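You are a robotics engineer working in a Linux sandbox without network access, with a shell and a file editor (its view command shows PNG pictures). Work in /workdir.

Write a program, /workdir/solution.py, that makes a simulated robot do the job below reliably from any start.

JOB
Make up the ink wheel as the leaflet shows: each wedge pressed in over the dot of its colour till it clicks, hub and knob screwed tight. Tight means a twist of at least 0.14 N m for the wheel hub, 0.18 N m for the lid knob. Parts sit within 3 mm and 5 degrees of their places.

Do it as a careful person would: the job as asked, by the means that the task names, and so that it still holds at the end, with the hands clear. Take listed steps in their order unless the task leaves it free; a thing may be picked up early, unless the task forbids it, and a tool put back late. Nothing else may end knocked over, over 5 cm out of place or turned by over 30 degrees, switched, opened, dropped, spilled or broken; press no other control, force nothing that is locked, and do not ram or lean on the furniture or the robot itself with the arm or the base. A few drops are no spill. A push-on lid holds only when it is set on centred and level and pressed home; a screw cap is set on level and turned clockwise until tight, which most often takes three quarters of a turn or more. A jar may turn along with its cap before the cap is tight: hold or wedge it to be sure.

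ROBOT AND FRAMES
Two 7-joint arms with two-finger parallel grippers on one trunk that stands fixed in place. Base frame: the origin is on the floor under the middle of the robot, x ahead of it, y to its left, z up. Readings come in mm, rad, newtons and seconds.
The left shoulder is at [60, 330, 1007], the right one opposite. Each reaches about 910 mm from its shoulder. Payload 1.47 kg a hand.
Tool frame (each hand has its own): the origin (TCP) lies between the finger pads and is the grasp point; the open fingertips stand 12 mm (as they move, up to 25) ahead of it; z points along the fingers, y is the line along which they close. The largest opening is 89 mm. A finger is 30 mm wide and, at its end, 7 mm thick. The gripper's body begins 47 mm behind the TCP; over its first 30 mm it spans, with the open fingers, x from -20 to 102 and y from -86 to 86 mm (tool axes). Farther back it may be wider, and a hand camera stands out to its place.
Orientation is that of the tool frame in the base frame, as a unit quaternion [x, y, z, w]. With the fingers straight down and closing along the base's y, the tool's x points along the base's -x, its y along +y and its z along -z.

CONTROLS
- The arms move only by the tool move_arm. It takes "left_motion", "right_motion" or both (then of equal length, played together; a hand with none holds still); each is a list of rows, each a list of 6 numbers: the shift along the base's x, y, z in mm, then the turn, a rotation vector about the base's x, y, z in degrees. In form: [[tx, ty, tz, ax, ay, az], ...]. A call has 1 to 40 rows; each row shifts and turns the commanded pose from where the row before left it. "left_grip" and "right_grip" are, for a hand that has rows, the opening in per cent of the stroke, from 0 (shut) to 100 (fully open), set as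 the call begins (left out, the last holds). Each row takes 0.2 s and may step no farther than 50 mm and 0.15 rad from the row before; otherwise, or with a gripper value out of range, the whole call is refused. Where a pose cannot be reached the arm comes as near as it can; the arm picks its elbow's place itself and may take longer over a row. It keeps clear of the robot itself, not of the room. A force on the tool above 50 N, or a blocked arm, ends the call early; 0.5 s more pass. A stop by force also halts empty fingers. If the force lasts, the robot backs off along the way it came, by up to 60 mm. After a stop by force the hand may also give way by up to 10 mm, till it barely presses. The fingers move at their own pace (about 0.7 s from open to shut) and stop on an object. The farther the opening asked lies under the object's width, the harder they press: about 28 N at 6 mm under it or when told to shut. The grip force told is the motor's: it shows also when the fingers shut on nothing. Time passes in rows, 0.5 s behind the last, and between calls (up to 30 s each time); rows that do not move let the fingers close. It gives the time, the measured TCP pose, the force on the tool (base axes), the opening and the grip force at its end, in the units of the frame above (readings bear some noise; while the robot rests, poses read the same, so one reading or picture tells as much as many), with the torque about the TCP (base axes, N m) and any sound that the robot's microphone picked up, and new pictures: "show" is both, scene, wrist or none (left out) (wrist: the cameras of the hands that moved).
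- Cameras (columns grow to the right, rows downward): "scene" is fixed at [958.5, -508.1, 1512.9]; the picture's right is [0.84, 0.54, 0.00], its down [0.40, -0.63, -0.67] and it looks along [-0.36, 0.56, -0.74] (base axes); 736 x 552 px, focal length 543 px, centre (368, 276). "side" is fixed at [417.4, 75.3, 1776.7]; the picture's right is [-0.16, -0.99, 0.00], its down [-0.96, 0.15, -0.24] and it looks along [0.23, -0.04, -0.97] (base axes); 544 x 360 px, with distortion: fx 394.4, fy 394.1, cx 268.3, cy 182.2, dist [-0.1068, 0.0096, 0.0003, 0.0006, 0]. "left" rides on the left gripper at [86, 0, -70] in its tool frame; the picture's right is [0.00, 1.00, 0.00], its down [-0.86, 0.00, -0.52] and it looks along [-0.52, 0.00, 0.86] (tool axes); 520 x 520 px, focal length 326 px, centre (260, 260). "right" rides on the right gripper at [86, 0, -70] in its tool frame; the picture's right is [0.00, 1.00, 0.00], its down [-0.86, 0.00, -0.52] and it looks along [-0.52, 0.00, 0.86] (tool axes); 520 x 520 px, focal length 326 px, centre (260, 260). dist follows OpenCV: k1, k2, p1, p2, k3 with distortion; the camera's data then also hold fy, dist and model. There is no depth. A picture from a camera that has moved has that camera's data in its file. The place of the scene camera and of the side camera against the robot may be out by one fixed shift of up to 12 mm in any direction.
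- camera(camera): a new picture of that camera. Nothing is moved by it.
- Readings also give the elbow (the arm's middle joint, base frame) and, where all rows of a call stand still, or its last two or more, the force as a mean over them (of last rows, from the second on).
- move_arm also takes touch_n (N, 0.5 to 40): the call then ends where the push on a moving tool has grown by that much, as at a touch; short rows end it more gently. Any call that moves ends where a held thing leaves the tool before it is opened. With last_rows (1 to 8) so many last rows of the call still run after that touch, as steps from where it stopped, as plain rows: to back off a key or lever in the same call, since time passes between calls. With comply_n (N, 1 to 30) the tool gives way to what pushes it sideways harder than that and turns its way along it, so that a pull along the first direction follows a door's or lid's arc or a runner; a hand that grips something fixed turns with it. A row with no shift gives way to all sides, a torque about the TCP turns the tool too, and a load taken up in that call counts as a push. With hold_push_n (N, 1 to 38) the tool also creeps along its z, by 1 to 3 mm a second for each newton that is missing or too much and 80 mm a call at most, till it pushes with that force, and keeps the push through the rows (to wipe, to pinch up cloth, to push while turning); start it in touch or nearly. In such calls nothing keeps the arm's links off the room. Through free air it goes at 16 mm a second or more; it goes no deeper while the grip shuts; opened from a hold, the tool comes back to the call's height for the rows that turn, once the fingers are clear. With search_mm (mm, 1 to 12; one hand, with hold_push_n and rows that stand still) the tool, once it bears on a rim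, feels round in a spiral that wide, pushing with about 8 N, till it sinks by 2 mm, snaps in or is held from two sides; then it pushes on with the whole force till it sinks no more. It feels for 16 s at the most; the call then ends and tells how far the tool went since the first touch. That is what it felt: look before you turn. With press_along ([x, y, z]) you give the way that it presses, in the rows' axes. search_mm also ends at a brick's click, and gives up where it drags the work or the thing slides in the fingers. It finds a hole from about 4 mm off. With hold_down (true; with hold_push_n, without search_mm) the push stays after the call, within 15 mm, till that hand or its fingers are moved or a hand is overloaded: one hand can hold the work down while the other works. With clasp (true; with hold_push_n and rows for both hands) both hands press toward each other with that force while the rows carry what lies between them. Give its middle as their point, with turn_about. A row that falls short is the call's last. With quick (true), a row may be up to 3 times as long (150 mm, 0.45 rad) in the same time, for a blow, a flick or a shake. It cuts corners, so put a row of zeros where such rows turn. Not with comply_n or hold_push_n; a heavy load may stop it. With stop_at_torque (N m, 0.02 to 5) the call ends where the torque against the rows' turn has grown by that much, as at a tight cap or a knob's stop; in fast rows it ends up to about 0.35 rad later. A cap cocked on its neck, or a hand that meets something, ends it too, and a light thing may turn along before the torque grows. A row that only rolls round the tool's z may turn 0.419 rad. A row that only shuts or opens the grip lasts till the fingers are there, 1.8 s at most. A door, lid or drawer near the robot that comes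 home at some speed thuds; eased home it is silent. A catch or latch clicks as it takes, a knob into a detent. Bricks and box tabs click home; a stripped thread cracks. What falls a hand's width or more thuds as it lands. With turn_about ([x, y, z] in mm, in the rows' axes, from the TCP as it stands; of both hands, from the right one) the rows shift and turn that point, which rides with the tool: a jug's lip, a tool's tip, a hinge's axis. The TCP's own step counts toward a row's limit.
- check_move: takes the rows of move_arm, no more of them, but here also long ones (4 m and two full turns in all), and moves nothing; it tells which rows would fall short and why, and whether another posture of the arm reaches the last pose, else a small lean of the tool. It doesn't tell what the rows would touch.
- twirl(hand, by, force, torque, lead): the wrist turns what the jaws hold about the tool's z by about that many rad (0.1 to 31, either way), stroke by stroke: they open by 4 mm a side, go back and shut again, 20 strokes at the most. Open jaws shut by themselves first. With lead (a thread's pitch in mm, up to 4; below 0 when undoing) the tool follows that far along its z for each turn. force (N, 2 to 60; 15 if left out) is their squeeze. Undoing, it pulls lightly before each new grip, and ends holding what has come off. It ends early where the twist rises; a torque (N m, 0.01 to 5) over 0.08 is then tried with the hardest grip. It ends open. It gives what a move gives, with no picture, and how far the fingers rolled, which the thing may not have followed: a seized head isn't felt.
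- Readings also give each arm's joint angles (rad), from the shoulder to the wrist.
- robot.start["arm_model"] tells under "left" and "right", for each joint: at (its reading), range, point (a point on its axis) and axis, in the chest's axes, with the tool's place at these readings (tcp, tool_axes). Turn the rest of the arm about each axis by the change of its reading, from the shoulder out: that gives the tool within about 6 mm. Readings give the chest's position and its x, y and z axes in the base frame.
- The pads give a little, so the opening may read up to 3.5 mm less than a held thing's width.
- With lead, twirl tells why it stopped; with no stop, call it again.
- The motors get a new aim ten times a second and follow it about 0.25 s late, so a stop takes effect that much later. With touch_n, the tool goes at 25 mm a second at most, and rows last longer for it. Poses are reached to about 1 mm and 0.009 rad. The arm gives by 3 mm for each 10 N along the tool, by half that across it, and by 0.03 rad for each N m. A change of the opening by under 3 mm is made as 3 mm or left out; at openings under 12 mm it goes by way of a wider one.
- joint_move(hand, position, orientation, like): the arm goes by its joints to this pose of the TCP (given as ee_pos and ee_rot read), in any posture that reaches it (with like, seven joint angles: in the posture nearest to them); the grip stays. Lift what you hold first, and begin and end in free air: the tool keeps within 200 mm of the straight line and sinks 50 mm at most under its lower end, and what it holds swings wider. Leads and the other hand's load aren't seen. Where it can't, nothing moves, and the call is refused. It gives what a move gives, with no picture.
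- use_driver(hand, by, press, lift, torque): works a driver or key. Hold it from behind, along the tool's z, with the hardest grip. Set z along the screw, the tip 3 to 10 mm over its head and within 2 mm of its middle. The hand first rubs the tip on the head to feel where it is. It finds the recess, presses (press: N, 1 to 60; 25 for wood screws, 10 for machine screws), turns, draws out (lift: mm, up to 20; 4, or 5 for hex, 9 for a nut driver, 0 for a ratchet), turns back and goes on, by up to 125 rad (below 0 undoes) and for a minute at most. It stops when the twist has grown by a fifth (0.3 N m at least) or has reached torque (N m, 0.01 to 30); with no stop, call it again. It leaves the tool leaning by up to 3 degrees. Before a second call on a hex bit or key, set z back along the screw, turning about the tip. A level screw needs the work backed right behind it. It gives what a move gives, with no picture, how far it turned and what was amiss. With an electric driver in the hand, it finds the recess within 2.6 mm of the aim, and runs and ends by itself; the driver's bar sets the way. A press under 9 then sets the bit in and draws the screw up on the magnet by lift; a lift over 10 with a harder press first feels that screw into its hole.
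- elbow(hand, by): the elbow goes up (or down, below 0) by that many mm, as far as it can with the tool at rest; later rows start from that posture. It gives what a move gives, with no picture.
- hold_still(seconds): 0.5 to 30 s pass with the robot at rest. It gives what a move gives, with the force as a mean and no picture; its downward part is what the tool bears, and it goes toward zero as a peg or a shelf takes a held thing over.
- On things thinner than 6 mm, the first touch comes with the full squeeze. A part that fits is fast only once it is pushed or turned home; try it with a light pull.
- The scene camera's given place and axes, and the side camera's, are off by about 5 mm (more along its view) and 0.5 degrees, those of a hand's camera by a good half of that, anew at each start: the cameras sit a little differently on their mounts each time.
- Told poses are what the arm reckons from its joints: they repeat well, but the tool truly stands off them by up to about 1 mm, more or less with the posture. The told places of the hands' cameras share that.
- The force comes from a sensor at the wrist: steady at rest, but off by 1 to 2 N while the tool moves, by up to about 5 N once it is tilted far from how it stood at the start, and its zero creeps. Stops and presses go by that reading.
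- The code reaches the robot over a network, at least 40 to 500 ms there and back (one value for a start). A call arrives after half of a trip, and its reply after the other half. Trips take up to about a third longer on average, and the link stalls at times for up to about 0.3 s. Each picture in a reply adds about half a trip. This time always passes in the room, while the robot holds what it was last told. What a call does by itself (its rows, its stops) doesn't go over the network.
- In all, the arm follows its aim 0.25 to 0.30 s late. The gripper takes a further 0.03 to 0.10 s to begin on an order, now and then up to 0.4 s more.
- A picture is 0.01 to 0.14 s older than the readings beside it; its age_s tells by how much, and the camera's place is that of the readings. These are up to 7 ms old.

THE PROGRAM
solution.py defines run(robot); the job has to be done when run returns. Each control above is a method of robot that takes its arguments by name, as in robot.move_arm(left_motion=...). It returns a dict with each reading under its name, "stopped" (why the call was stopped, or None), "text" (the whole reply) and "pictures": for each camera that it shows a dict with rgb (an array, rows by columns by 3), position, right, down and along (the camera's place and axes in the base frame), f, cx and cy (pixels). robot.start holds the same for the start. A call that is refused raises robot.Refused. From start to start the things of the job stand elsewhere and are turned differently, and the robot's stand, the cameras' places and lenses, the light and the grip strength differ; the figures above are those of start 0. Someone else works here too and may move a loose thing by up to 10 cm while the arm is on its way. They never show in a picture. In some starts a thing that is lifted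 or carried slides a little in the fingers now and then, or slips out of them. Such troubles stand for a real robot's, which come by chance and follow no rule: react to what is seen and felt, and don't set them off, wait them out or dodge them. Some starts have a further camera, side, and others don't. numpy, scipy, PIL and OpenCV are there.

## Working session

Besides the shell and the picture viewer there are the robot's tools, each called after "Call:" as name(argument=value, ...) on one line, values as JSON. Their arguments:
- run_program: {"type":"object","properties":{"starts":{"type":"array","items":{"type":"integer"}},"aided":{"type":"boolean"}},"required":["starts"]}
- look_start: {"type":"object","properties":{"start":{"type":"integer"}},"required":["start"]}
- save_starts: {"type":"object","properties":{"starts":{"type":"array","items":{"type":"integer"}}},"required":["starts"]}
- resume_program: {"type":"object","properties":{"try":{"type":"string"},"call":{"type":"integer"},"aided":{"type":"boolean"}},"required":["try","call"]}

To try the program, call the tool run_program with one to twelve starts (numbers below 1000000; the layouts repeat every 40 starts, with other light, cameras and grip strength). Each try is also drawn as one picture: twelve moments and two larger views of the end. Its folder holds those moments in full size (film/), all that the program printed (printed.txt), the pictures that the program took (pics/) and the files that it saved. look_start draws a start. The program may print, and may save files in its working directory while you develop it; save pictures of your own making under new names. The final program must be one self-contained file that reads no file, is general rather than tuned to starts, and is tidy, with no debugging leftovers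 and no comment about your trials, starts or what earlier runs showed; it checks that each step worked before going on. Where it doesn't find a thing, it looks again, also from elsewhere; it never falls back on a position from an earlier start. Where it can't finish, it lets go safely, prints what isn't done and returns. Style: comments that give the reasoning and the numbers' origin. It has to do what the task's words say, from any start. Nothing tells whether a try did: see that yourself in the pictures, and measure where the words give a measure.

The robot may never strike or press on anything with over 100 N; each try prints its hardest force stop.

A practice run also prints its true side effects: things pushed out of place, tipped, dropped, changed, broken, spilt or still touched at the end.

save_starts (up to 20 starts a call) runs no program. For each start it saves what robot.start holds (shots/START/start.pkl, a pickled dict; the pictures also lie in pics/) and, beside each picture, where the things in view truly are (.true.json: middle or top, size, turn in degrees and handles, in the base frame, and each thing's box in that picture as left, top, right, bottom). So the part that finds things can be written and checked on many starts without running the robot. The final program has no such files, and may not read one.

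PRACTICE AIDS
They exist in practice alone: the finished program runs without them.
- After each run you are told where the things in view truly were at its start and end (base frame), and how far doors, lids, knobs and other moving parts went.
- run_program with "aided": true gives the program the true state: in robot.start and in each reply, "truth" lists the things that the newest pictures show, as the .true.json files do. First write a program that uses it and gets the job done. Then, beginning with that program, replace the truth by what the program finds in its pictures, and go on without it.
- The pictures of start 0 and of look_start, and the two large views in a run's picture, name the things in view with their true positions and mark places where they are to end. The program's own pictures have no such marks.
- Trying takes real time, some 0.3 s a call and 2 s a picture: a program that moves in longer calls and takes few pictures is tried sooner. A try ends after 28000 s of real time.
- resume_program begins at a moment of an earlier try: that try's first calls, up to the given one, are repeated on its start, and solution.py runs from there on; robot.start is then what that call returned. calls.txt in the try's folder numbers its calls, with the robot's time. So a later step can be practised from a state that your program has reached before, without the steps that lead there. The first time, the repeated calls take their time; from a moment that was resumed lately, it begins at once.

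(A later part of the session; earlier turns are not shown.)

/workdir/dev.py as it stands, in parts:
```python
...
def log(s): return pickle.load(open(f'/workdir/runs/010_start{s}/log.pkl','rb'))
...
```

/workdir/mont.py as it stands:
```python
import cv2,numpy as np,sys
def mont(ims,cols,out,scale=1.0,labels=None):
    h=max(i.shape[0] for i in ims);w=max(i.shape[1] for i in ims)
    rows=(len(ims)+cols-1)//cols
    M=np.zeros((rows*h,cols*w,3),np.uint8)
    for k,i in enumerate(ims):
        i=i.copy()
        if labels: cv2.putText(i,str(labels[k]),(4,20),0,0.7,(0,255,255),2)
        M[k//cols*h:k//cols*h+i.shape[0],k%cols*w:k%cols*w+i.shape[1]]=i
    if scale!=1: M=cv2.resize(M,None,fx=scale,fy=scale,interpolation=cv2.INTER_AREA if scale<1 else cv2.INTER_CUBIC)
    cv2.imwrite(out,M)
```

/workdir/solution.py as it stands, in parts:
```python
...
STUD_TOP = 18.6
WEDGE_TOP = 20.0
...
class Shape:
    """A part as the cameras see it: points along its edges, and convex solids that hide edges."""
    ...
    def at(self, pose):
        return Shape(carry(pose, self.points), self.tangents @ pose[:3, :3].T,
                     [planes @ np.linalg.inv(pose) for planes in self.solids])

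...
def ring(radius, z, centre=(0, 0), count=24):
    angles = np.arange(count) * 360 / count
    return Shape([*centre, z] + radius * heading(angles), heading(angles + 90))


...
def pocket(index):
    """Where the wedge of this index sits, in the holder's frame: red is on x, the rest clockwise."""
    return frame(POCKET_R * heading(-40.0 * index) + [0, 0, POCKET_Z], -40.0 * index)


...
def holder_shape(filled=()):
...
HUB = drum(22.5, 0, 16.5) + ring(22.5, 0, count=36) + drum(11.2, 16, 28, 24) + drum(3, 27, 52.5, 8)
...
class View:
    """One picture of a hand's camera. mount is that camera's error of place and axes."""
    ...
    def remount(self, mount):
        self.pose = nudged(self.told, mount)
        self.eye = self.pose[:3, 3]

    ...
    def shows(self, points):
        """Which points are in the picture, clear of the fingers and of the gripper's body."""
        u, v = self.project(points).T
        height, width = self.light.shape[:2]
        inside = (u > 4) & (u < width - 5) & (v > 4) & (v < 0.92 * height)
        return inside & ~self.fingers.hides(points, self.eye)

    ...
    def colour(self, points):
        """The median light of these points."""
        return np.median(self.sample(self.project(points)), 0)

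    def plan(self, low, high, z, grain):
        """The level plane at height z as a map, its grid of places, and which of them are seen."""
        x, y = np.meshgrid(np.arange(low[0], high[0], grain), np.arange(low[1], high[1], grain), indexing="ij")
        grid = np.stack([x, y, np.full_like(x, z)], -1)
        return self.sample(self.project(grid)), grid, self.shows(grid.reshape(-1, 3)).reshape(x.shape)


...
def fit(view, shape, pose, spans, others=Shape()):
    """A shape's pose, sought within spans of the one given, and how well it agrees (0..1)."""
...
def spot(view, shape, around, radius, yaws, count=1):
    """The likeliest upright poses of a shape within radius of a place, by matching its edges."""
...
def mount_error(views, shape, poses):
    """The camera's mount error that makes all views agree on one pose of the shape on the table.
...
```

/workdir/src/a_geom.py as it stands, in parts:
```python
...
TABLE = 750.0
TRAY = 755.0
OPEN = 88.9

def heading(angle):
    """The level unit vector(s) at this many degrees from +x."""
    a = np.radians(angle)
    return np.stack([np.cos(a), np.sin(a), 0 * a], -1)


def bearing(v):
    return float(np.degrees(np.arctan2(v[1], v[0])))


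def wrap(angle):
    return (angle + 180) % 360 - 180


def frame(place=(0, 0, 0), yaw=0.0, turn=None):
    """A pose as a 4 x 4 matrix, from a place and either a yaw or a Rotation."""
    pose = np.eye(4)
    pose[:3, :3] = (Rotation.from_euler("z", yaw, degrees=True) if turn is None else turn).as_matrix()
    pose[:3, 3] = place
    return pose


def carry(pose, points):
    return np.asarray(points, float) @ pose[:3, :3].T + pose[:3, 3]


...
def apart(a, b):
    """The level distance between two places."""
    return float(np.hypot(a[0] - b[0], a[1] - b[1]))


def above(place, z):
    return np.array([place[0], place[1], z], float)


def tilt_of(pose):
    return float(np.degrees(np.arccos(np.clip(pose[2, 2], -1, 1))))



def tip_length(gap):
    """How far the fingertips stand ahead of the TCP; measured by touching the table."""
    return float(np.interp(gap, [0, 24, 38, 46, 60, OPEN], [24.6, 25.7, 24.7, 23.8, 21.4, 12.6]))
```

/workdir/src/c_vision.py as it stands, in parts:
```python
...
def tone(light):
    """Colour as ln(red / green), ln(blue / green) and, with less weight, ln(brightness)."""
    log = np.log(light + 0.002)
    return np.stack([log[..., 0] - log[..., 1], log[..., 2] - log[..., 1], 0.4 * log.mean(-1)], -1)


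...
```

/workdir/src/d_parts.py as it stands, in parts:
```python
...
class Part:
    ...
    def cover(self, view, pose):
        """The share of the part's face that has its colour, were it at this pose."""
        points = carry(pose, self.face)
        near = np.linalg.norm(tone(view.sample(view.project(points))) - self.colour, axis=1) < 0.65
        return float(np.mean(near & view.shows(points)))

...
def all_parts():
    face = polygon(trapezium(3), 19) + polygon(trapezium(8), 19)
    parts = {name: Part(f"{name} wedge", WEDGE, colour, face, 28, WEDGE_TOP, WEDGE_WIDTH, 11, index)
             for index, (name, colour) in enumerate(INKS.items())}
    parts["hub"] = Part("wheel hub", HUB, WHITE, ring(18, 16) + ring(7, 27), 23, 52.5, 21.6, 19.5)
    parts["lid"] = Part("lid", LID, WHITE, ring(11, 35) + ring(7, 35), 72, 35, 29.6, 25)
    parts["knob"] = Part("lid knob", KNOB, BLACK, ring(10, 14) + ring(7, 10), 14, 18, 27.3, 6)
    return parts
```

```bash
cd /workdir; cat > src/e_hand.py <<'E'
DOWN = Rotation.from_quat([0, 1, 0, 0])
STILL = [0.0] * 6


class Setback(Exception):
    """A try at a step went wrong; the step looks again and starts over."""


class Stuck(Exception):
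    """The job can't go on."""


def attitude(yaw, lean=(0, 0, 0)):
    """Fingers down with the camera looking toward yaw, then leant by a rotation vector."""
    return Rotation.from_rotvec(lean, degrees=True) * Rotation.from_euler("z", yaw, degrees=True) * DOWN


def yaw_and_lean(pose):
    """The inverse of attitude, for a pose of the tool."""
    axis = np.cross([0, 0, -1], pose[:3, 2])
    lean = (180 - tilt_of(pose)) * axis / max(np.linalg.norm(axis), 1e-9)
    return bearing(Rotation.from_rotvec(-lean, degrees=True).apply(-pose[:3, 0])), lean


class Hand:
    """One arm. Rows add to the commanded pose, so that pose (aim, yaw, lean) is kept here."""

    def __init__(self, robot, side):
        self.robot, self.side = robot, side
        self.sign = 1 if side == "left" else -1
        self.shoulder = np.add(robot.start["chest position"], robot.start["arm_model"][side]["point"][0])
        self.reply = robot.start
        self.mount = np.zeros(6)
        self.load = None
        self.yaw = self.yaw_at(self.place, np.degrees(self.read("joint angles")[6]) + 180)
        self.resync()

    def read(self, name):
        return self.reply[f"{self.side}_{name}"]

    @property
    def place(self):
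        return np.array(self.read("ee_pos"), float)

    @property
    def pose(self):
        return frame(self.place, turn=Rotation.from_quat(self.read("ee_rot")))

    @property
    def gap(self):
        return self.read("finger_gap")

    def resync(self):
        self.aim = self.place
        yaw, self.lean = yaw_and_lean(self.pose)
        self.yaw += wrap(yaw - self.yaw)

    def azimuth(self, place):
        return bearing(np.asarray(place)[:2] - self.shoulder[:2])

    def roll(self, place, yaw):
        """About where the last joint stands: 180 with the camera on the far side, 0 and 360 at its ends."""
        return (self.sign * (yaw - self.azimuth(place))) % 360

    def yaw_at(self, place, roll):
        return self.azimuth(place) + self.sign * roll

    def outward(self, place, angle):
        """The lean that points the fingers away from the shoulder."""
        return angle * heading(self.azimuth(place) - 90)

    def slack(self, place, lean=(0, 0, 0)):
        """How many mm of reach are left. By the arm's model its wrist lies 247 mm behind the TCP
        and 76 mm off the tool's axis, and gets 649 mm from the shoulder."""
        along = Rotation.from_rotvec(lean, degrees=True).apply([0, 0, -1])
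        v = np.asarray(place) - 247 * along - self.shoulder
        ahead = v @ along
        return 649 - np.hypot(ahead, np.linalg.norm(v - ahead * along) - 76)

    def lean_for(self, place):
        """The least lean that reaches a place."""
        leans = [self.outward(place, angle) for angle in range(41)]
        return next((lean for lean in leans if self.slack(place, lean) >= SPARE), leans[-1])

    def play(self, rows, gap=None, **options):
        if gap is not None:
            options[self.side + "_grip"] = float(np.clip(100 * gap / OPEN, 0, 100))
        self.reply = self.robot.move_arm(**{self.side + "_motion": rows}, **options)
        stopped = self.reply["stopped"] or ""
        if "left the tool" in stopped:
            self.resync()
            raise Setback("it slipped out of the fingers")
        return bool(stopped)

    def move(self, place=None, yaw=None, lean=None, gap=None, pace=40.0):
        """Go straight through free air, by pace mm a row; the wrist turns the way that it can."""
        place = self.aim if place is None else np.array(place, float)
        lean = self.lean if lean is None else np.array(lean, float)
        yaw = self.yaw if yaw is None else self.yaw_at(place, self.roll(place, yaw))
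        swing = abs(yaw - self.yaw) + np.linalg.norm(lean - self.lean)
        count = int(max(1, np.ceil(np.linalg.norm(place - self.aim) / pace), np.ceil(swing / 8)))
        turns = [attitude(self.yaw + s * (yaw - self.yaw), self.lean + s * (lean - self.lean))
                 for s in np.linspace(0, 1, count + 1)]
        rows = [np.r_[(place - self.aim) / count, (b * a.inv()).as_rotvec(degrees=True)].tolist()
                for a, b in zip(turns, turns[1:])]
        start = self.yaw
        for first in range(0, count, 40):
            self.yaw = start + (yaw - start) * min(first + 20, (first + count) / 2) / count
            if self.play(rows[first:first + 40], gap):
                self.resync()
                raise Setback("the hand met something on its way")
        self.aim, self.yaw, self.lean = place, yaw, lean
        if np.linalg.norm(self.place - place) > 2:
            self.play([STILL] * 3)
        if np.linalg.norm(self.place - place) > 2:
            note("fell short", self.side, place, self.place - place, self.slack(place, lean), self.roll(place, yaw))
            self.resync()

    def home_in(self, place, yaw, lean=(0, 0, 0)):
        """Come down to a place exactly: the arm keeps to its line best in slow descents."""
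        for _ in range(3):
            self.move(place + [0, 0, 6], yaw, lean)
            self.move(place, pace=1)
            if apart(self.place, place) < 0.7:
                return
            note("off", self.place - place)
            self.aim[:2] = self.place[:2]

    def touch(self, z, force, step=0.8):
        """Sink toward height z till the push has grown by force; tells whether it did."""
        while self.aim[2] > z + 0.01:
            count = int(min(40, np.ceil((self.aim[2] - z) / step)))
            drop = min(step, (self.aim[2] - z) / count)
            if self.play([[0, 0, -drop, 0, 0, 0]] * count, touch_n=force):
                self.aim = above(self.aim, self.place[2])
                return True
            self.aim = self.aim - [0, 0, count * drop]
        return False

    def grip(self, gap):
        self.play([STILL], gap)

    def twist(self, angle, step, push, torque):
        """Turn clockwise while pushing down, till the torque has grown by that much; tells whether it did."""
        count = int(np.ceil(abs(angle) / step))
        stopped = self.play([STILL] * 4 + [[0, 0, 0, 0, 0, -angle / count]] * count, hold_push_n=push, stop_at_torque=torque)
        start = self.yaw
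        self.yaw -= angle / 2
        self.yaw += wrap(yaw_and_lean(self.pose)[0] - self.yaw)
        note("twist", angle, "by", start - self.yaw, self.place, "F", self.read("contact_force"), "T", self.read("torque")[2], stopped, self.gap, said(self.reply))
        # Take the push off before the fingers open; the arm gives by 0.3 mm a newton.
        self.play([[0, 0, 0.3 * max(0, self.read("contact_force")[2] - 1), 0, 0, 0], STILL])
        note("  eased", self.place, self.read("contact_force"), self.read("torque")[2])
        return stopped

    def look(self):
        self.play([STILL], show="wrist")
        note(self)
        return View(self.reply["pictures"][self.side], self.pose, self.gap, self.mount)
E
sed -i 's/^OPEN = 88.9/OPEN = 88.9\nSPARE = 8.0/' src/a_geom.py
cat > src/f_job.py <<'E'
WHEEL_R = 72.0
SIX_WAYS = {0: 2, 1: 2, 2: 5, 5: 4, 3: 4, 4: 4}


class Job:
    def __init__(self, robot):
        self.left, self.right = Hand(robot, "left"), Hand(robot, "right")
        self.parts = all_parts()
        self.holder = None   # its pose, with x toward the red dot
        self.filled = []     # the pockets whose wedges have clicked
        self.done = []

    def hand_for(self, part):
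        return self.right if part.round else self.left

    def loose_parts(self):
        return [part for part in self.parts.values() if part.place is not None and part not in self.done]

    # Getting about

    def park(self, hand):
        place = [400, 400 * hand.sign, 1000]
        if apart(hand.aim, place) > 5:
            hand.move(above(hand.aim, max(hand.aim[2], 870)))
            hand.move(place, 180, (0, 0, 0))

    def skyline(self, a, b, radius, but=None):
        """The height of the tallest thing within radius of the way from a to b."""
        way = np.linspace(a, b, 40)
        things = [(part.place, part.radius, part.place[2] + part.top) for part in self.loose_parts() if part is not but]
        if self.holder is not None:
            stacked = {"wheel hub": 812, "lid": 812, "lid knob": 820}
            things.append((self.holder[:3, 3], WHEEL_R, max([778] + [stacked.get(part.name, 0) for part in self.done])))
        return max([778] + [top for place, size, top in things
                            if min(apart(place, point) for point in way) < radius + size + 15])

    def travel(self, hand, place, yaw, lean=(0, 0, 0), gap=None):
        """Take the empty hand to a place, over all that stands on the table."""
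        self.park(self.left if hand is self.right else self.right)
        cruise = self.skyline(hand.aim, place, 70) + 40
        if hand.aim[2] < cruise:
            hand.move(above(hand.aim, cruise), pace=20)
        hand.move(above(place, max(place[2], cruise)), yaw, lean, gap)
        if place[2] < cruise:
            hand.move(place, pace=20)

    def survey(self, hand, x, y):
        """A wide view from 300 mm up; it shows from about 100 mm before (x, y) to 200 mm beyond."""
        self.travel(hand, [x, y, 1000], 180, (0, -15, 0), OPEN)
        return hand.look()

    def close_view(self, hand, place, z, roll, past=45, aside=0, gap=OPEN):
        """A view from nearly straight above a place: the camera stands 86 mm behind the TCP."""
        yaw = hand.yaw_at(place, roll)
        station = above(place, z) + past * heading(yaw) + aside * heading(yaw + 90)
        # Out of reach the hand first stays behind by up to 40 mm, and then leans.
        station -= np.clip(SPARE + 4 - hand.slack(station), 0, 40) * heading(hand.azimuth(station))
        self.travel(hand, station, yaw, hand.lean_for(station), gap)
        return hand.look()

    def stations(self, hand):
        return [(x, y * hand.sign) for x, y in ((600, 270), (490, 330), (600, 30), (490, 60), (580, 480), (690, 180), (560, -150))]

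    # The holder

    def wheel(self):
        shape = holder_shape(self.filled)
        return shape + HUB.at(frame([0, 0, 8.7])) if self.parts["hub"] in self.done else shape

    def match_holder(self, view, around, radius, yaws, others=Shape()):
        """The holder's pose in a view, or None. Its nine sectors are told apart by their colours."""
        shape = self.wheel()
        pose = spot(view, shape, above(around, TABLE), radius, [frame(yaw=yaw) for yaw in yaws])[0]
        marks = [carry(pocket(index), ring(4, 20 if index in self.filled else 0, (4, 0), 8).points) for index in range(9)]

        def inks_seen(pose):
            points = [carry(pose, mark) for mark in marks]
            return sum(np.linalg.norm(tone(view.colour(mark))[:2] - ink[:2]) < 0.5
                       for mark, ink in zip(points, INKS.values()) if view.shows(mark).all())

        pose = max((pose @ frame(yaw=40 * step) for step in range(9)), key=inks_seen)
        pose, _ = fit([view], shape, pose, {0: 2.5, 1: 2.5, 2: 8}, others)
        pose, agreement = fit([view], shape, pose, {0: 1, 1: 1, 5: 3, 2: 1}, others)
        note("holder", pose, agreement, inks_seen(pose))
        return pose if agreement > 0.4 and inks_seen(pose) >= 4 else None

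    def seek_holder(self):
        for x, y in [(620, 0), (500, 0), (620, 150), (620, -180), (700, -30)]:
            view = self.survey(self.right, x, y)
            pose = self.match_holder(view, [x + 40, y], 190, np.arange(0, 360 if self.filled else 40, 4))
            if pose is not None:
                self.holder = frame(above(pose[:3, 3], TABLE), bearing(pose[:, 0]))
                return
        raise Stuck("the holder is not to be seen")

    def track_holder(self, view, others=Shape()):
        """Renew the holder's pose from a close view; every push shifts it a little."""
        yaw = bearing(self.holder[:, 0])
        pose = self.match_holder(view, self.holder[:3, 3], 25, yaw + np.arange(-20, 21, 4), others)
        if pose is None:
            self.holder = None
            raise Setback("the holder is not where it was")
        self.holder = frame(above(pose[:3, 3], TABLE), bearing(pose[:, 0]))
        return pose

    def calibrate(self, hand):
        """Find how a camera sits on its hand, from four views of the holder."""
        views, poses = [], []
        for roll, aside in ((60, 0), (180, 45), (180, -45), (300, 0)):
            views.append(self.close_view(hand, self.holder[:3, 3], 870, roll, 30, aside))
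            poses.append(self.track_holder(views[-1]))
        mount = mount_error(views, self.wheel(), poses)
        places = []
        for view in views:
            view.remount(mount)
            places.append(self.track_holder(view)[:3, 3])
        note("mount", hand.side, mount, np.ptp(places, axis=0))
        if np.ptp(places, axis=0)[:2].max() > 1.5:
            raise Setback("the views of the holder disagree")
        hand.mount = mount

    def room(self, hand, around, but=None):
        """A grid of places on the table, and how far each is from any edge or known thing."""
        around, edges = np.asarray(around, float), []
        for aside in (-40, 40):
            view = self.survey(hand, min(around[0] - 60, 660), around[1] + aside)
            light, grid, seen = view.plan(around - 260, around + 260, TABLE + 3, 2.0)
            tones = cv2.GaussianBlur(tone(light), (0, 0), 1)
            step = np.linalg.norm(cv2.morphologyEx(tones, cv2.MORPH_GRADIENT, np.ones((4, 4))), axis=-1)
            # Rims and parts make a step of 0.9 or more, shadows one of 0.3.
            edges.append((step > 0.6) | ~seen)
        # A sheen on the table moves with the camera, so only what both views show counts.
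        blocked = edges[0] & edges[1]
        blocked[np.linalg.norm((grid - self.holder[:3, 3])[..., :2], axis=-1) < WHEEL_R + 10] = but is not None
        for part in self.loose_parts():
            if part is not but:
                blocked |= np.linalg.norm((grid - part.place)[..., :2], axis=-1) < part.radius
        return grid, 2.0 * cv2.distanceTransform(np.pad(~blocked, 1).astype(np.uint8), cv2.DIST_L2, 5)[1:-1, 1:-1]

    def want_of_reach(self, place):
        """By how much the hands fall short of a holder here, when the next pockets face the left arm."""
        near_pockets = above(place, 790) - 30 * heading(self.left.azimuth(place))
        return max(0, 2 * SPARE - self.left.slack(near_pockets), 2 * SPARE - self.right.slack(above(place, 785)))

    def handy_place(self):
        """The nearest place that the holder can slide to in a straight line and both hands reach."""
        start = self.holder[:3, 3]
        grid, clear = self.room(self.right, start)

        def clearance(place):
            return clear[tuple(np.rint((place - grid[0, 0])[:2] / 2).astype(int))]

        need = min(WHEEL_R + 4, clearance(start) - 2)
        places = [start + step * heading(angle) for step in range(0, 170, 5) for angle in range(0, 360, 10)]
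        places.sort(key=lambda place: 10 * self.want_of_reach(place + [3, 0, 0]) + apart(place, start))
        return next(place for place in places if all(clearance(point) >= need for point in np.linspace(start, place, 20)))

    def shift_holder(self, place, turn):
        """Slide the holder by its stud and turn it; it is lifted by 1 mm so that it doesn't rub."""
        hand = self.right
        self.track_holder(self.close_view(hand, self.holder[:3, 3], 860, 180, 30))
        start = self.holder[:3, 3]
        lean = hand.lean_for(above(start, 785))
        along = attitude(0, lean).apply([0, 0, 1])
        # The tips' low corner stays 3 mm over the plateau round the stud.
        grasp = start + [0, 0, 11.5 + 15 * np.hypot(*along[:2])] - tip_length(6) * along
        yaw = hand.yaw_at(start, 180 + turn / 2)
        self.travel(hand, grasp + [0, 0, 25], yaw, lean, 13)
        if hand.touch(grasp[2], 4, 1.5):
            raise Setback("the fingers did not get down beside the stud")
        hand.grip(0)
        hand.move(hand.aim + [0, 0, 1])
        hand.move(hand.aim + place - start, yaw + turn, pace=10)
        hand.move(hand.aim - [0, 0, 1])
        hand.grip(13)
        hand.move(hand.aim + [0, 0, 30], pace=10)
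        self.holder = frame(place, bearing(self.holder[:, 0]) + turn)
        self.track_holder(self.close_view(hand, place, 860, 180, 30))

    def ready_holder(self, part=None):
        """See to it that the holder is known and stands where this part can be put on it."""
        if self.holder is None:
            self.seek_holder()
        if not self.right.mount.any():
            self.calibrate(self.right)
        for _ in range(3):
            place = self.holder[:3, 3]
            if self.want_of_reach(place) < SPARE:
                break
            self.shift_holder(self.handy_place(), 0)
        if not self.left.mount.any():
            self.calibrate(self.left)
        if not part.round and not self.reaches_pocket(part):
            # The leaflet's steps fill three pockets in a row: turn the middle one to the left arm.
            place, middle = self.holder[:3, 3], part.index // 3 * 3 + 1
            self.shift_holder(place, wrap(self.left.azimuth(place) + 180 - bearing((self.holder @ pocket(middle))[:, 0])))

    def reaches_pocket(self, part):
        return self.left.slack(above((self.holder @ pocket(part.index))[:3, 3], 790)) >= SPARE

    # Loose parts

    def take_stock(self):
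        for hand in (self.left, self.right):
            x, y = self.stations(hand)[0]
            view = self.survey(hand, x, y)
            for part in self.parts.values():
                if self.hand_for(part) is hand:
                    sightings = part.sightings(view, [x + 30, y, TRAY], 250, 2)
                    if sightings and sightings[0][0] > 0.42:
                        part.place = sightings[0][1][:3, 3]
        note("stock", [part.name for part in self.parts.values() if part.place is None])

    def leads(self, part):
        """Places to look for a part: where it was last seen, then what wide views suggest."""
        hand = self.hand_for(part)
        stations = self.stations(hand)
        if part.place is not None:
            yield part.place
            stations.insert(0, (np.clip(part.place[0] - 50, 450, 680), part.place[1]))
        for least in (0.3, 0.05):
            for x, y in stations:
                for score, pose in part.sightings(self.survey(hand, x, y), [x + 30, y, TRAY], 230, 3)[:2]:
                    note("lead", part.name, score, pose)
                    if score > least and hand.slack(pose[:3, 3] + [0, 0, 35], hand.outward(pose[:3, 3], 30)) > 0:
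                        yield pose[:3, 3]

    def inspect(self, part, place):
        """The pose of a part near a place, from two views on opposite sides; None if it isn't there."""
        hand = self.hand_for(part)
        z = max(self.skyline(place, place, 70) + 40, TRAY + part.top + 70)
        rolls = sorted((90, 270), key=lambda roll: abs(roll - hand.roll(hand.aim, hand.yaw)))
        views = [self.close_view(hand, place, z, rolls[0])]
        sightings = part.sightings(views[0], place, 45, 2)
        if not sightings or sightings[0][0] < 0.1:
            return None
        place = sightings[0][1][:3, 3]
        views.append(self.close_view(hand, place, z, rolls[1]))
        pose, agreement = fit(views, part.shape, sightings[0][1], {axis: span for axis, span in SIX_WAYS.items() if axis != 5 or not part.round})
        score = agreement * min(part.cover(view, pose) for view in views)
        note("inspect", part.name, sightings[0][0], pose, tilt_of(pose), agreement, score)
        if score < 0.3:
            return None
        ground = min((TABLE, TRAY), key=lambda z: abs(z - pose[2, 3]))
        if tilt_of(pose) < 4 and abs(pose[2, 3] - ground) < 2.4:
            middle = carry(pose, [0, 0, part.top / 2])
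            pose, _ = fit(views, part.shape, frame(above(middle, ground), bearing(pose[:, 0])), {0: 1, 1: 1} if part.round else {0: 1, 1: 1, 5: 2})
        return pose

    def find(self, part):
        for place in self.leads(part):
            pose = self.inspect(part, place)
            if pose is not None:
                part.place = pose[:3, 3]
                return pose
        raise Stuck(f"the {part.name} is not to be seen")

    def pinch(self, part, pose, grip):
        """Take hold of a part; grip is the tool's pose in the part's frame."""
        hand, tool = self.hand_for(part), pose @ grip
        yaw, lean = yaw_and_lean(tool)
        self.travel(hand, tool[:3, 3] + [0, 0, part.top - part.tip + 14], yaw, lean, part.width + 12)
        hand.home_in(tool[:3, 3] + [0, 0, part.top - part.tip + 6], yaw, lean)
        if hand.touch(tool[2, 3], 4, 1.2):
            raise Setback("the fingers landed on something")
        hand.grip(part.width - 10)
        note("pinch", part.name, hand.gap, np.linalg.inv(tool) @ hand.pose)
        if not -4 < hand.gap - part.width < 5:
            raise Setback("the fingers did not close on it")
        # Closing centres the part between the fingers and squares it to them.
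        hand.load = np.linalg.inv(hand.pose) @ pose
        hand.load[1, 3], hand.load[:3, :3] = 0, grip[:3, :3].T
        note(hand.look() and self.in_hand(hand.look(), part))

    def carry_to(self, part, pose):
        """Carry the held part low, so that a fall would be short, to above a pose for it."""
        hand = self.hand_for(part)
        tool = pose @ np.linalg.inv(hand.load)
        rise = tool[2, 3] - pose[2, 3]
        z = self.skyline(hand.aim, tool[:3, 3], part.radius, part) + 6 + rise
        try:
            if hand.aim[2] < z:
                hand.move(above(hand.aim, z), pace=10)
            hand.move(above(tool[:3, 3], z), *yaw_and_lean(tool), pace=25)
        finally:
            part.place = above(carry(hand.pose, hand.load[:3, 3]), TRAY)

    def let_go(self, part):
        hand = self.hand_for(part)
        hand.grip(part.width + 5)
        hand.load = None
        hand.move(hand.aim + [0, 0, part.top - part.tip + 8], pace=6)

    def put_down(self, part):
        """Set the held part upright on its home, turned so that the hand leans away from its shoulder."""
        hand = self.hand_for(part)
        poses = [frame(part.home, yaw) for yaw in range(0, 360, 10)]

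        def ease(pose):
            tool = pose @ np.linalg.inv(hand.load)
            yaw, lean = yaw_and_lean(tool)
            roll = hand.roll(part.home, yaw)
            return min(hand.slack(tool[:3, 3], lean), 200) - 1000 * (abs(roll - 180) > 150) - 0.01 * abs(abs(roll - 180) - 90)

        pose = max(poses, key=ease)
        self.carry_to(part, pose)
        hand.touch((pose @ np.linalg.inv(hand.load))[2, 3] - 8, 3, 1.5)
        self.let_go(part)

    def free_place(self, part):
        """A clear, flat place well within reach, near the part and among the things on the table."""
        hand = self.hand_for(part)
        around = part.place - max(0, 70 - hand.slack(above(part.place, 790))) * heading(hand.azimuth(part.place))
        grid, clear = self.room(hand, around, part)
        places, clear = grid[::3, ::3].reshape(-1, 3), clear[::3, ::3].ravel()
        front = min(thing.place[0] for thing in self.parts.values() if thing.place is not None)
        cost = (np.linalg.norm(places - around, axis=1) + 30 * np.clip(part.radius + 14 - clear, 0, None)
                + 30 * np.clip(front - places[:, 0], 0, None)
                + 30 * np.clip([3 * SPARE - hand.slack(above(place, 790)) for place in places], 0, None))
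        return above(places[cost.argmin()], TRAY)

    def grip_on(self, part, side, swing=0.0):
        """The tool's pose in the part's frame: the camera looks toward side, and the hand
        is swung about the line between the fingertips."""
        turn = attitude(side) * Rotation.from_euler("y", swing, degrees=True)
        return frame([0, 0, part.tip] - tip_length(part.width) * turn.apply([0, 0, 1]), turn=turn)

    def ease_of(self, hand, tool):
        """Above 0 where the arm reaches a pose of the tool, with its wrist 25 degrees from its ends."""
        yaw, lean = yaw_and_lean(tool)
        return min(hand.slack(tool[:3, 3], lean) - SPARE, 155 - abs(hand.roll(tool[:3, 3], yaw) - 180))

    def take(self, part, goal, tries):
        """Pick up a part so that it can go to goal. One that lies tilted or far off is first put right."""
        hand = self.hand_for(part)
        for _ in range(4):
            pose = self.find(part)
            if part.round:
                pose = pose @ frame(yaw=hand.yaw_at(part.place, 90 + 45 * (tries % 4)) - bearing(pose[:, 0]) - 90)
            grips = [self.grip_on(part, side) for side in (90, -90)]
            if not part.round:
                grips.sort(key=lambda grip: -min(self.ease_of(hand, pose @ grip), self.ease_of(hand, goal @ grip)))
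            if pose[2, 3] in (TABLE, TRAY) and self.ease_of(hand, pose @ grips[0]) >= 0:
                part.home = part.place
                return self.pinch(part, pose, grips[0])
            if part.home is None:
                part.home = self.free_place(part)
            # A wedge can also be held by one flank and the corner across from it.
            sides = range(0, 360, 15) if part.round else (90, -90, 20, -20, 160, -160)
            grips = [self.grip_on(part, side, swing) for swing in range(0, 41, 4) for side in sides]
            grip = min(grips, key=lambda grip: 180 - tilt_of(pose @ grip) - 10 * min(0, self.ease_of(hand, pose @ grip))
                       + 12 * (abs(grip[0, 1]) < 0.9 and not part.round))
            note("rearrange", part.name, part.home, yaw_and_lean(pose @ grip), self.ease_of(hand, pose @ grip))
            self.pinch(part, pose, grip)
            self.put_down(part)
        raise Setback("it would not lie flat")

    def in_hand(self, view, part):
        """How the held part has slid in the fingers, as a pose in its own frame."""
        expected = view.tool @ self.hand_for(part).load
        pose, agreement = fit([view], part.shape, expected, {1: 3, 2: 3, 3: 6})
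        slid = np.linalg.inv(expected) @ pose
        note("in hand", part.name, carry(slid, [0, 0, part.tip]) - [0, 0, part.tip], tilt_of(slid), agreement)
        return slid

    def hover(self, part, seat):
        """Bring the held part over its seat on the holder; gives the tool's pose for that seat."""
        hand = self.hand_for(part)
        for _ in range(3):
            before = self.holder[:3, 3]
            self.carry_to(part, seat())
            view = hand.look()
            self.in_hand(view, part)
            self.track_holder(view, part.shape.at(view.tool @ hand.load))
            if apart(before, self.holder[:3, 3]) < 8:
                break
        tool = seat() @ np.linalg.inv(hand.load)
        if self.ease_of(hand, tool) < -SPARE / 2:
            raise Setback("its place is out of reach")
        return tool

    # The leaflet's steps

    def set_wedge(self, part, tries):
        hand = self.left

        def seat():
            return self.holder @ pocket(part.index)

        self.take(part, seat(), tries)
        tool = self.hover(part, seat)
        yaw, place = yaw_and_lean(tool)[0], tool[:3, 3]
        hand.home_in(place + [0, 0, 14], yaw)
        # The fingers are wider than the wedge's narrow end and may land on its neighbours;
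        # from there it drops the last few mm. Unpressed it rests 2.4 mm high.
        hand.touch(place[2] + 3, 2)
        note("released at", hand.place - place)
        self.let_go(part)
        part.place = seat()[:3, 3]
        self.press_wedge(part, seat())
        self.filled.append(part.index)

    def press_wedge(self, part, seat):
        hand = self.left
        flush = carry(seat, [6, 0, WEDGE_TOP + tip_length(0)])
        hand.move(flush + [0, 0, 15], gap=0)
        hand.grip(0)
        hand.touch(flush[2] - 3, 2)
        height = hand.place[2] - flush[2]
        note("top at", height)
        if not 0 < height < 5.5:
            raise Setback("it did not drop into its pocket")
        for force in (22, 34):
            hand.touch(flush[2] - 22, force)
            note("press", force, hand.place - flush, said(hand.reply))
            clicked = "snap" in hand.reply["text"]
            if clicked:
                break
        hand.move(flush + [0, 0, 15], pace=4)
        if not clicked:
            raise Setback("it did not click")

    def lower_onto_pin(self, part, pin_top, lowest):
        """Lower the held part over the holder's axis. pin_top is the height of the part's foot if it
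        lands on the pin's top; then it is lifted and tried a little aside."""
        hand = self.right

        def seat():
            place = above(self.holder[:3, 3], pin_top)
            return frame(place, hand.yaw_at(place, 30) - 90)

        tool = self.hover(part, seat)
        yaw, place = yaw_and_lean(tool)[0], tool[:3, 3]
        for radius, angle in [(0, 0)] + [(1.0, 60 * k) for k in range(6)] + [(2.0, 45 * k) for k in range(8)]:
            hand.home_in(place + radius * heading(angle) + [0, 0, 3], yaw)
            hand.touch(place[2] - pin_top + lowest - 3, 3)
            foot = pin_top + hand.place[2] - place[2]
            note("lowered", part.name, radius, angle, hand.place - place, foot)
            if foot < pin_top - 2.5:
                return foot
        raise Setback("it did not go over the pin")

    def screw_on(self, part, seated, torque):
        hand = self.right
        snug = False
        for _ in range(12):
            if snug:
                tight = hand.twist(35, 1, 20, torque)
                foot = carry(hand.pose, hand.load[:3, 3])[2]
                note("foot", foot)
                if tight:
                    hand.resync()
                    return self.let_go(part)
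                snug = False
            else:
                snug = hand.twist(300, 12, 6, 0.09)
            hand.grip(part.width + 9)
            hand.resync()
            hand.move(yaw=hand.yaw_at(hand.aim, 150 if snug else 30), lean=(0, 0, 0))
            hand.grip(0)
        raise Stuck(f"the {part.name} does not get tight")

    def set_hub(self, part, tries):
        self.take(part, None, tries)
        self.lower_onto_pin(part, TABLE + STUD_TOP, 758)
        self.screw_on(part, 758.7, 0.25)

    def set_lid(self, part, tries):
        self.take(part, None, tries)
        self.lower_onto_pin(part, 788.5, 762)
        self.let_go(part)

    def set_knob(self, part, tries):
        self.take(part, None, tries)
        self.lower_onto_pin(part, 811.3, 799)
        self.screw_on(part, 800, 0.3)

    def recover(self, part):
        """After a setback: put down what is still held, and get the fingers open and clear."""
        for hand in (self.left, self.right):
            if hand.load is not None and abs(hand.gap - part.width) < 5:
                self.put_down(part)
            hand.load = None
            if hand.aim[2] < 840:
                hand.grip(hand.gap + 6)
                hand.move(above(hand.aim, 850), pace=10)

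    def work(self):
        self.take_stock()
        steps = [(name, self.set_wedge) for name in LEAFLET]
        for name, step in steps + [("hub", self.set_hub), ("lid", self.set_lid), ("knob", self.set_knob)]:
            part = self.parts[name]
            for tries in range(8):
                try:
                    if tries:
                        self.recover(part)
                    self.ready_holder(part)
                    step(part, tries)
                    break
                except Setback as setback:
                    print(f"{part.name}: {setback}; trying again")
            else:
                raise Stuck(f"the {part.name} would not go in place")
            self.done.append(part)


def run(robot):
    job = Job(robot)
    try:
        job.work()
    except Stuck as reason:
        print(f"stopped: {reason}")
    note(job)
    for hand in (job.left, job.right):
        job.park(hand)
E
cat > exp/dbg.py <<'E'
import pickle as _pk
np.set_printoptions(suppress=True,precision=2,linewidth=200)
_LOG=[]; _F=open('notes.txt','w')
def said(r): return [l[:60] for l in r['text'].split('\n') if not l.startswith(('left_','right_','chest','clock','left j','right j')) and 'as much as was asked' not in l]
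def _fmt(a):
    if isinstance(a,np.ndarray) and a.shape==(4,4): return str(np.r_[a[:3,3],bearing(a[:,0])])
    if isinstance(a,(float,np.floating)): return '%.2f'%a
    return str(a)
def note(*a):
    if isinstance(a[0],Hand):
        h=a[0]; _LOG.append((h.reply['clock'],h.side,h.reply['pictures'][h.side],h.pose,h.gap,h.reply.get('truth'),h.mount.copy()))
        with open('log.pkl','ab') as f: _pk.dump(_LOG.pop(),f)
        note.n+=1; note.t=h.reply['clock']; return
    if isinstance(a[0],Job): return after(a[0])
    if isinstance(a[0],str): _F.write('%d t%.0f '%(note.n-1,note.t)+' '.join(map(_fmt,a))+'\n'); _F.flush()
note.n=0; note.t=0
_print=print
def print(*a): _print(*a); note('PRINT',*a)
def after(job): pass
E
cat > build.py <<'E'
import sys,glob,re
parts=sorted(glob.glob('src/*.py'))
txt='\n\n'.join(open(p).read().strip('\n')+'\n' for p in parts)
if len(sys.argv)>1:
    for m in sys.argv[1:]: txt+='\n\n'+open(m).read()
else:
    txt=''.join(l for l in txt.splitlines(True) if not l.strip().startswith('note('))
open('solution.py','w').write(txt)
print(len(txt.splitlines()),'lines')
E
cat >> dev.py <<'E'
def note(*a): pass
def runlog(r):
    L=[]
    with open(f'/workdir/runs/{r}/log.pkl','rb') as f:
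        while True:
            try: L.append(pickle.load(f))
            except EOFError: return L
def view_of(l): return View(l[2],l[3],l[4],l[6])
E
python3 build.py exp/dbg.py; python3 -m pyflakes solution.py 2>&1 | head
```

```text
1170 lines
python3.13: No module named pyflakes
```

Call:
run_program(starts=[6], aided=true)

```text
start 6: the program ran to its end; ended at 1983 s after 864 calls; force stops 0; side effects: ink hub is still touched; picture: runs/015_start6/film.png
truly, at the start (base frame, mm): round pad holder middle [638.0, -8.0, 759.0], turned 85.0 degrees; ink wedge middle [568.0, 319.0, 765.0], turned -103.0 degrees; ink wedge middle [653.0, 273.0, 765.0], turned -58.0 degrees; ink wedge middle [551.0, 196.0, 765.0], turned -13.0 degrees; ink wedge middle [670.0, 393.0, 765.0], turned 17.0 degrees; ink wedge middle [634.0, 157.0, 765.0], turned 62.0 degrees; ink wedge middle [555.0, 262.0, 765.0], turned -73.0 degrees; ink wedge middle [649.0, 335.0, 765.0], turned -43.0 degrees; ink wedge middle [553.0, 398.0, 765.0], turned -80.0 degrees; ink wedge middle [631.0, 213.0, 765.0], turned 47.0 degrees; wheel lid middle [579.0, -327.0, 773.0], turned 164.0 degrees; wheel hub middle [629.0, -180.0, 781.0], turned -93.0 degrees; lid knob middle [550.0, -194.0, 764.0], turned -82.0 degrees; ink wedge tray middle [606.0, 286.0, 755.0], turned -98.0 degrees; lid tray middle [602.0, -295.0, 755.0], turned -91.0 degrees
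truly, at the end (base frame, mm): round pad holder middle [399.0, -400.0, 957.0], turned 145.0 degrees; ink wedge middle [375.0, -435.0, 963.0], turned 145.0 degrees; ink wedge middle [351.0, -412.0, 963.0], turned 145.0 degrees; ink wedge middle [357.0, -384.0, 963.0], turned 145.0 degrees; ink wedge middle [382.0, -354.0, 963.0], turned 145.0 degrees; ink wedge middle [406.0, -353.0, 963.0], turned 146.0 degrees; ink wedge middle [441.0, -377.0, 963.0], turned 145.0 degrees; ink wedge middle [449.0, -401.0, 963.0], turned 145.0 degrees; ink wedge middle [429.0, -434.0, 963.0], turned 145.0 degrees; ink wedge middle [405.0, -450.0, 963.0], turned 145.0 degrees; wheel lid middle [579.0, -327.0, 773.0], turned 164.0 degrees; wheel hub middle [399.0, -400.0, 984.0], turned 69.0 degrees; lid knob middle [550.0, -194.0, 764.0], turned -82.0 degrees; lid tray middle [602.0, -295.0, 755.0], turned -91.0 degrees; ink wedge tray middle [606.0, 286.0, 755.0], turned -98.0 degrees; rocker blotter middle [780.0, -415.0, 778.0], turned -84.0 degrees
teal wedge: it did not drop into its pocket; trying again
green wedge: it did not drop into its pocket; trying again
brown wedge: it did not drop into its pocket; trying again
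brown wedge: it did not drop into its pocket; trying again
brown wedge: it did not drop into its pocket; trying again
brown wedge: it did not drop into its pocket; trying again
brown wedge: it did not drop into its pocket; trying again
stopped: the wheel hub does not get tight
```

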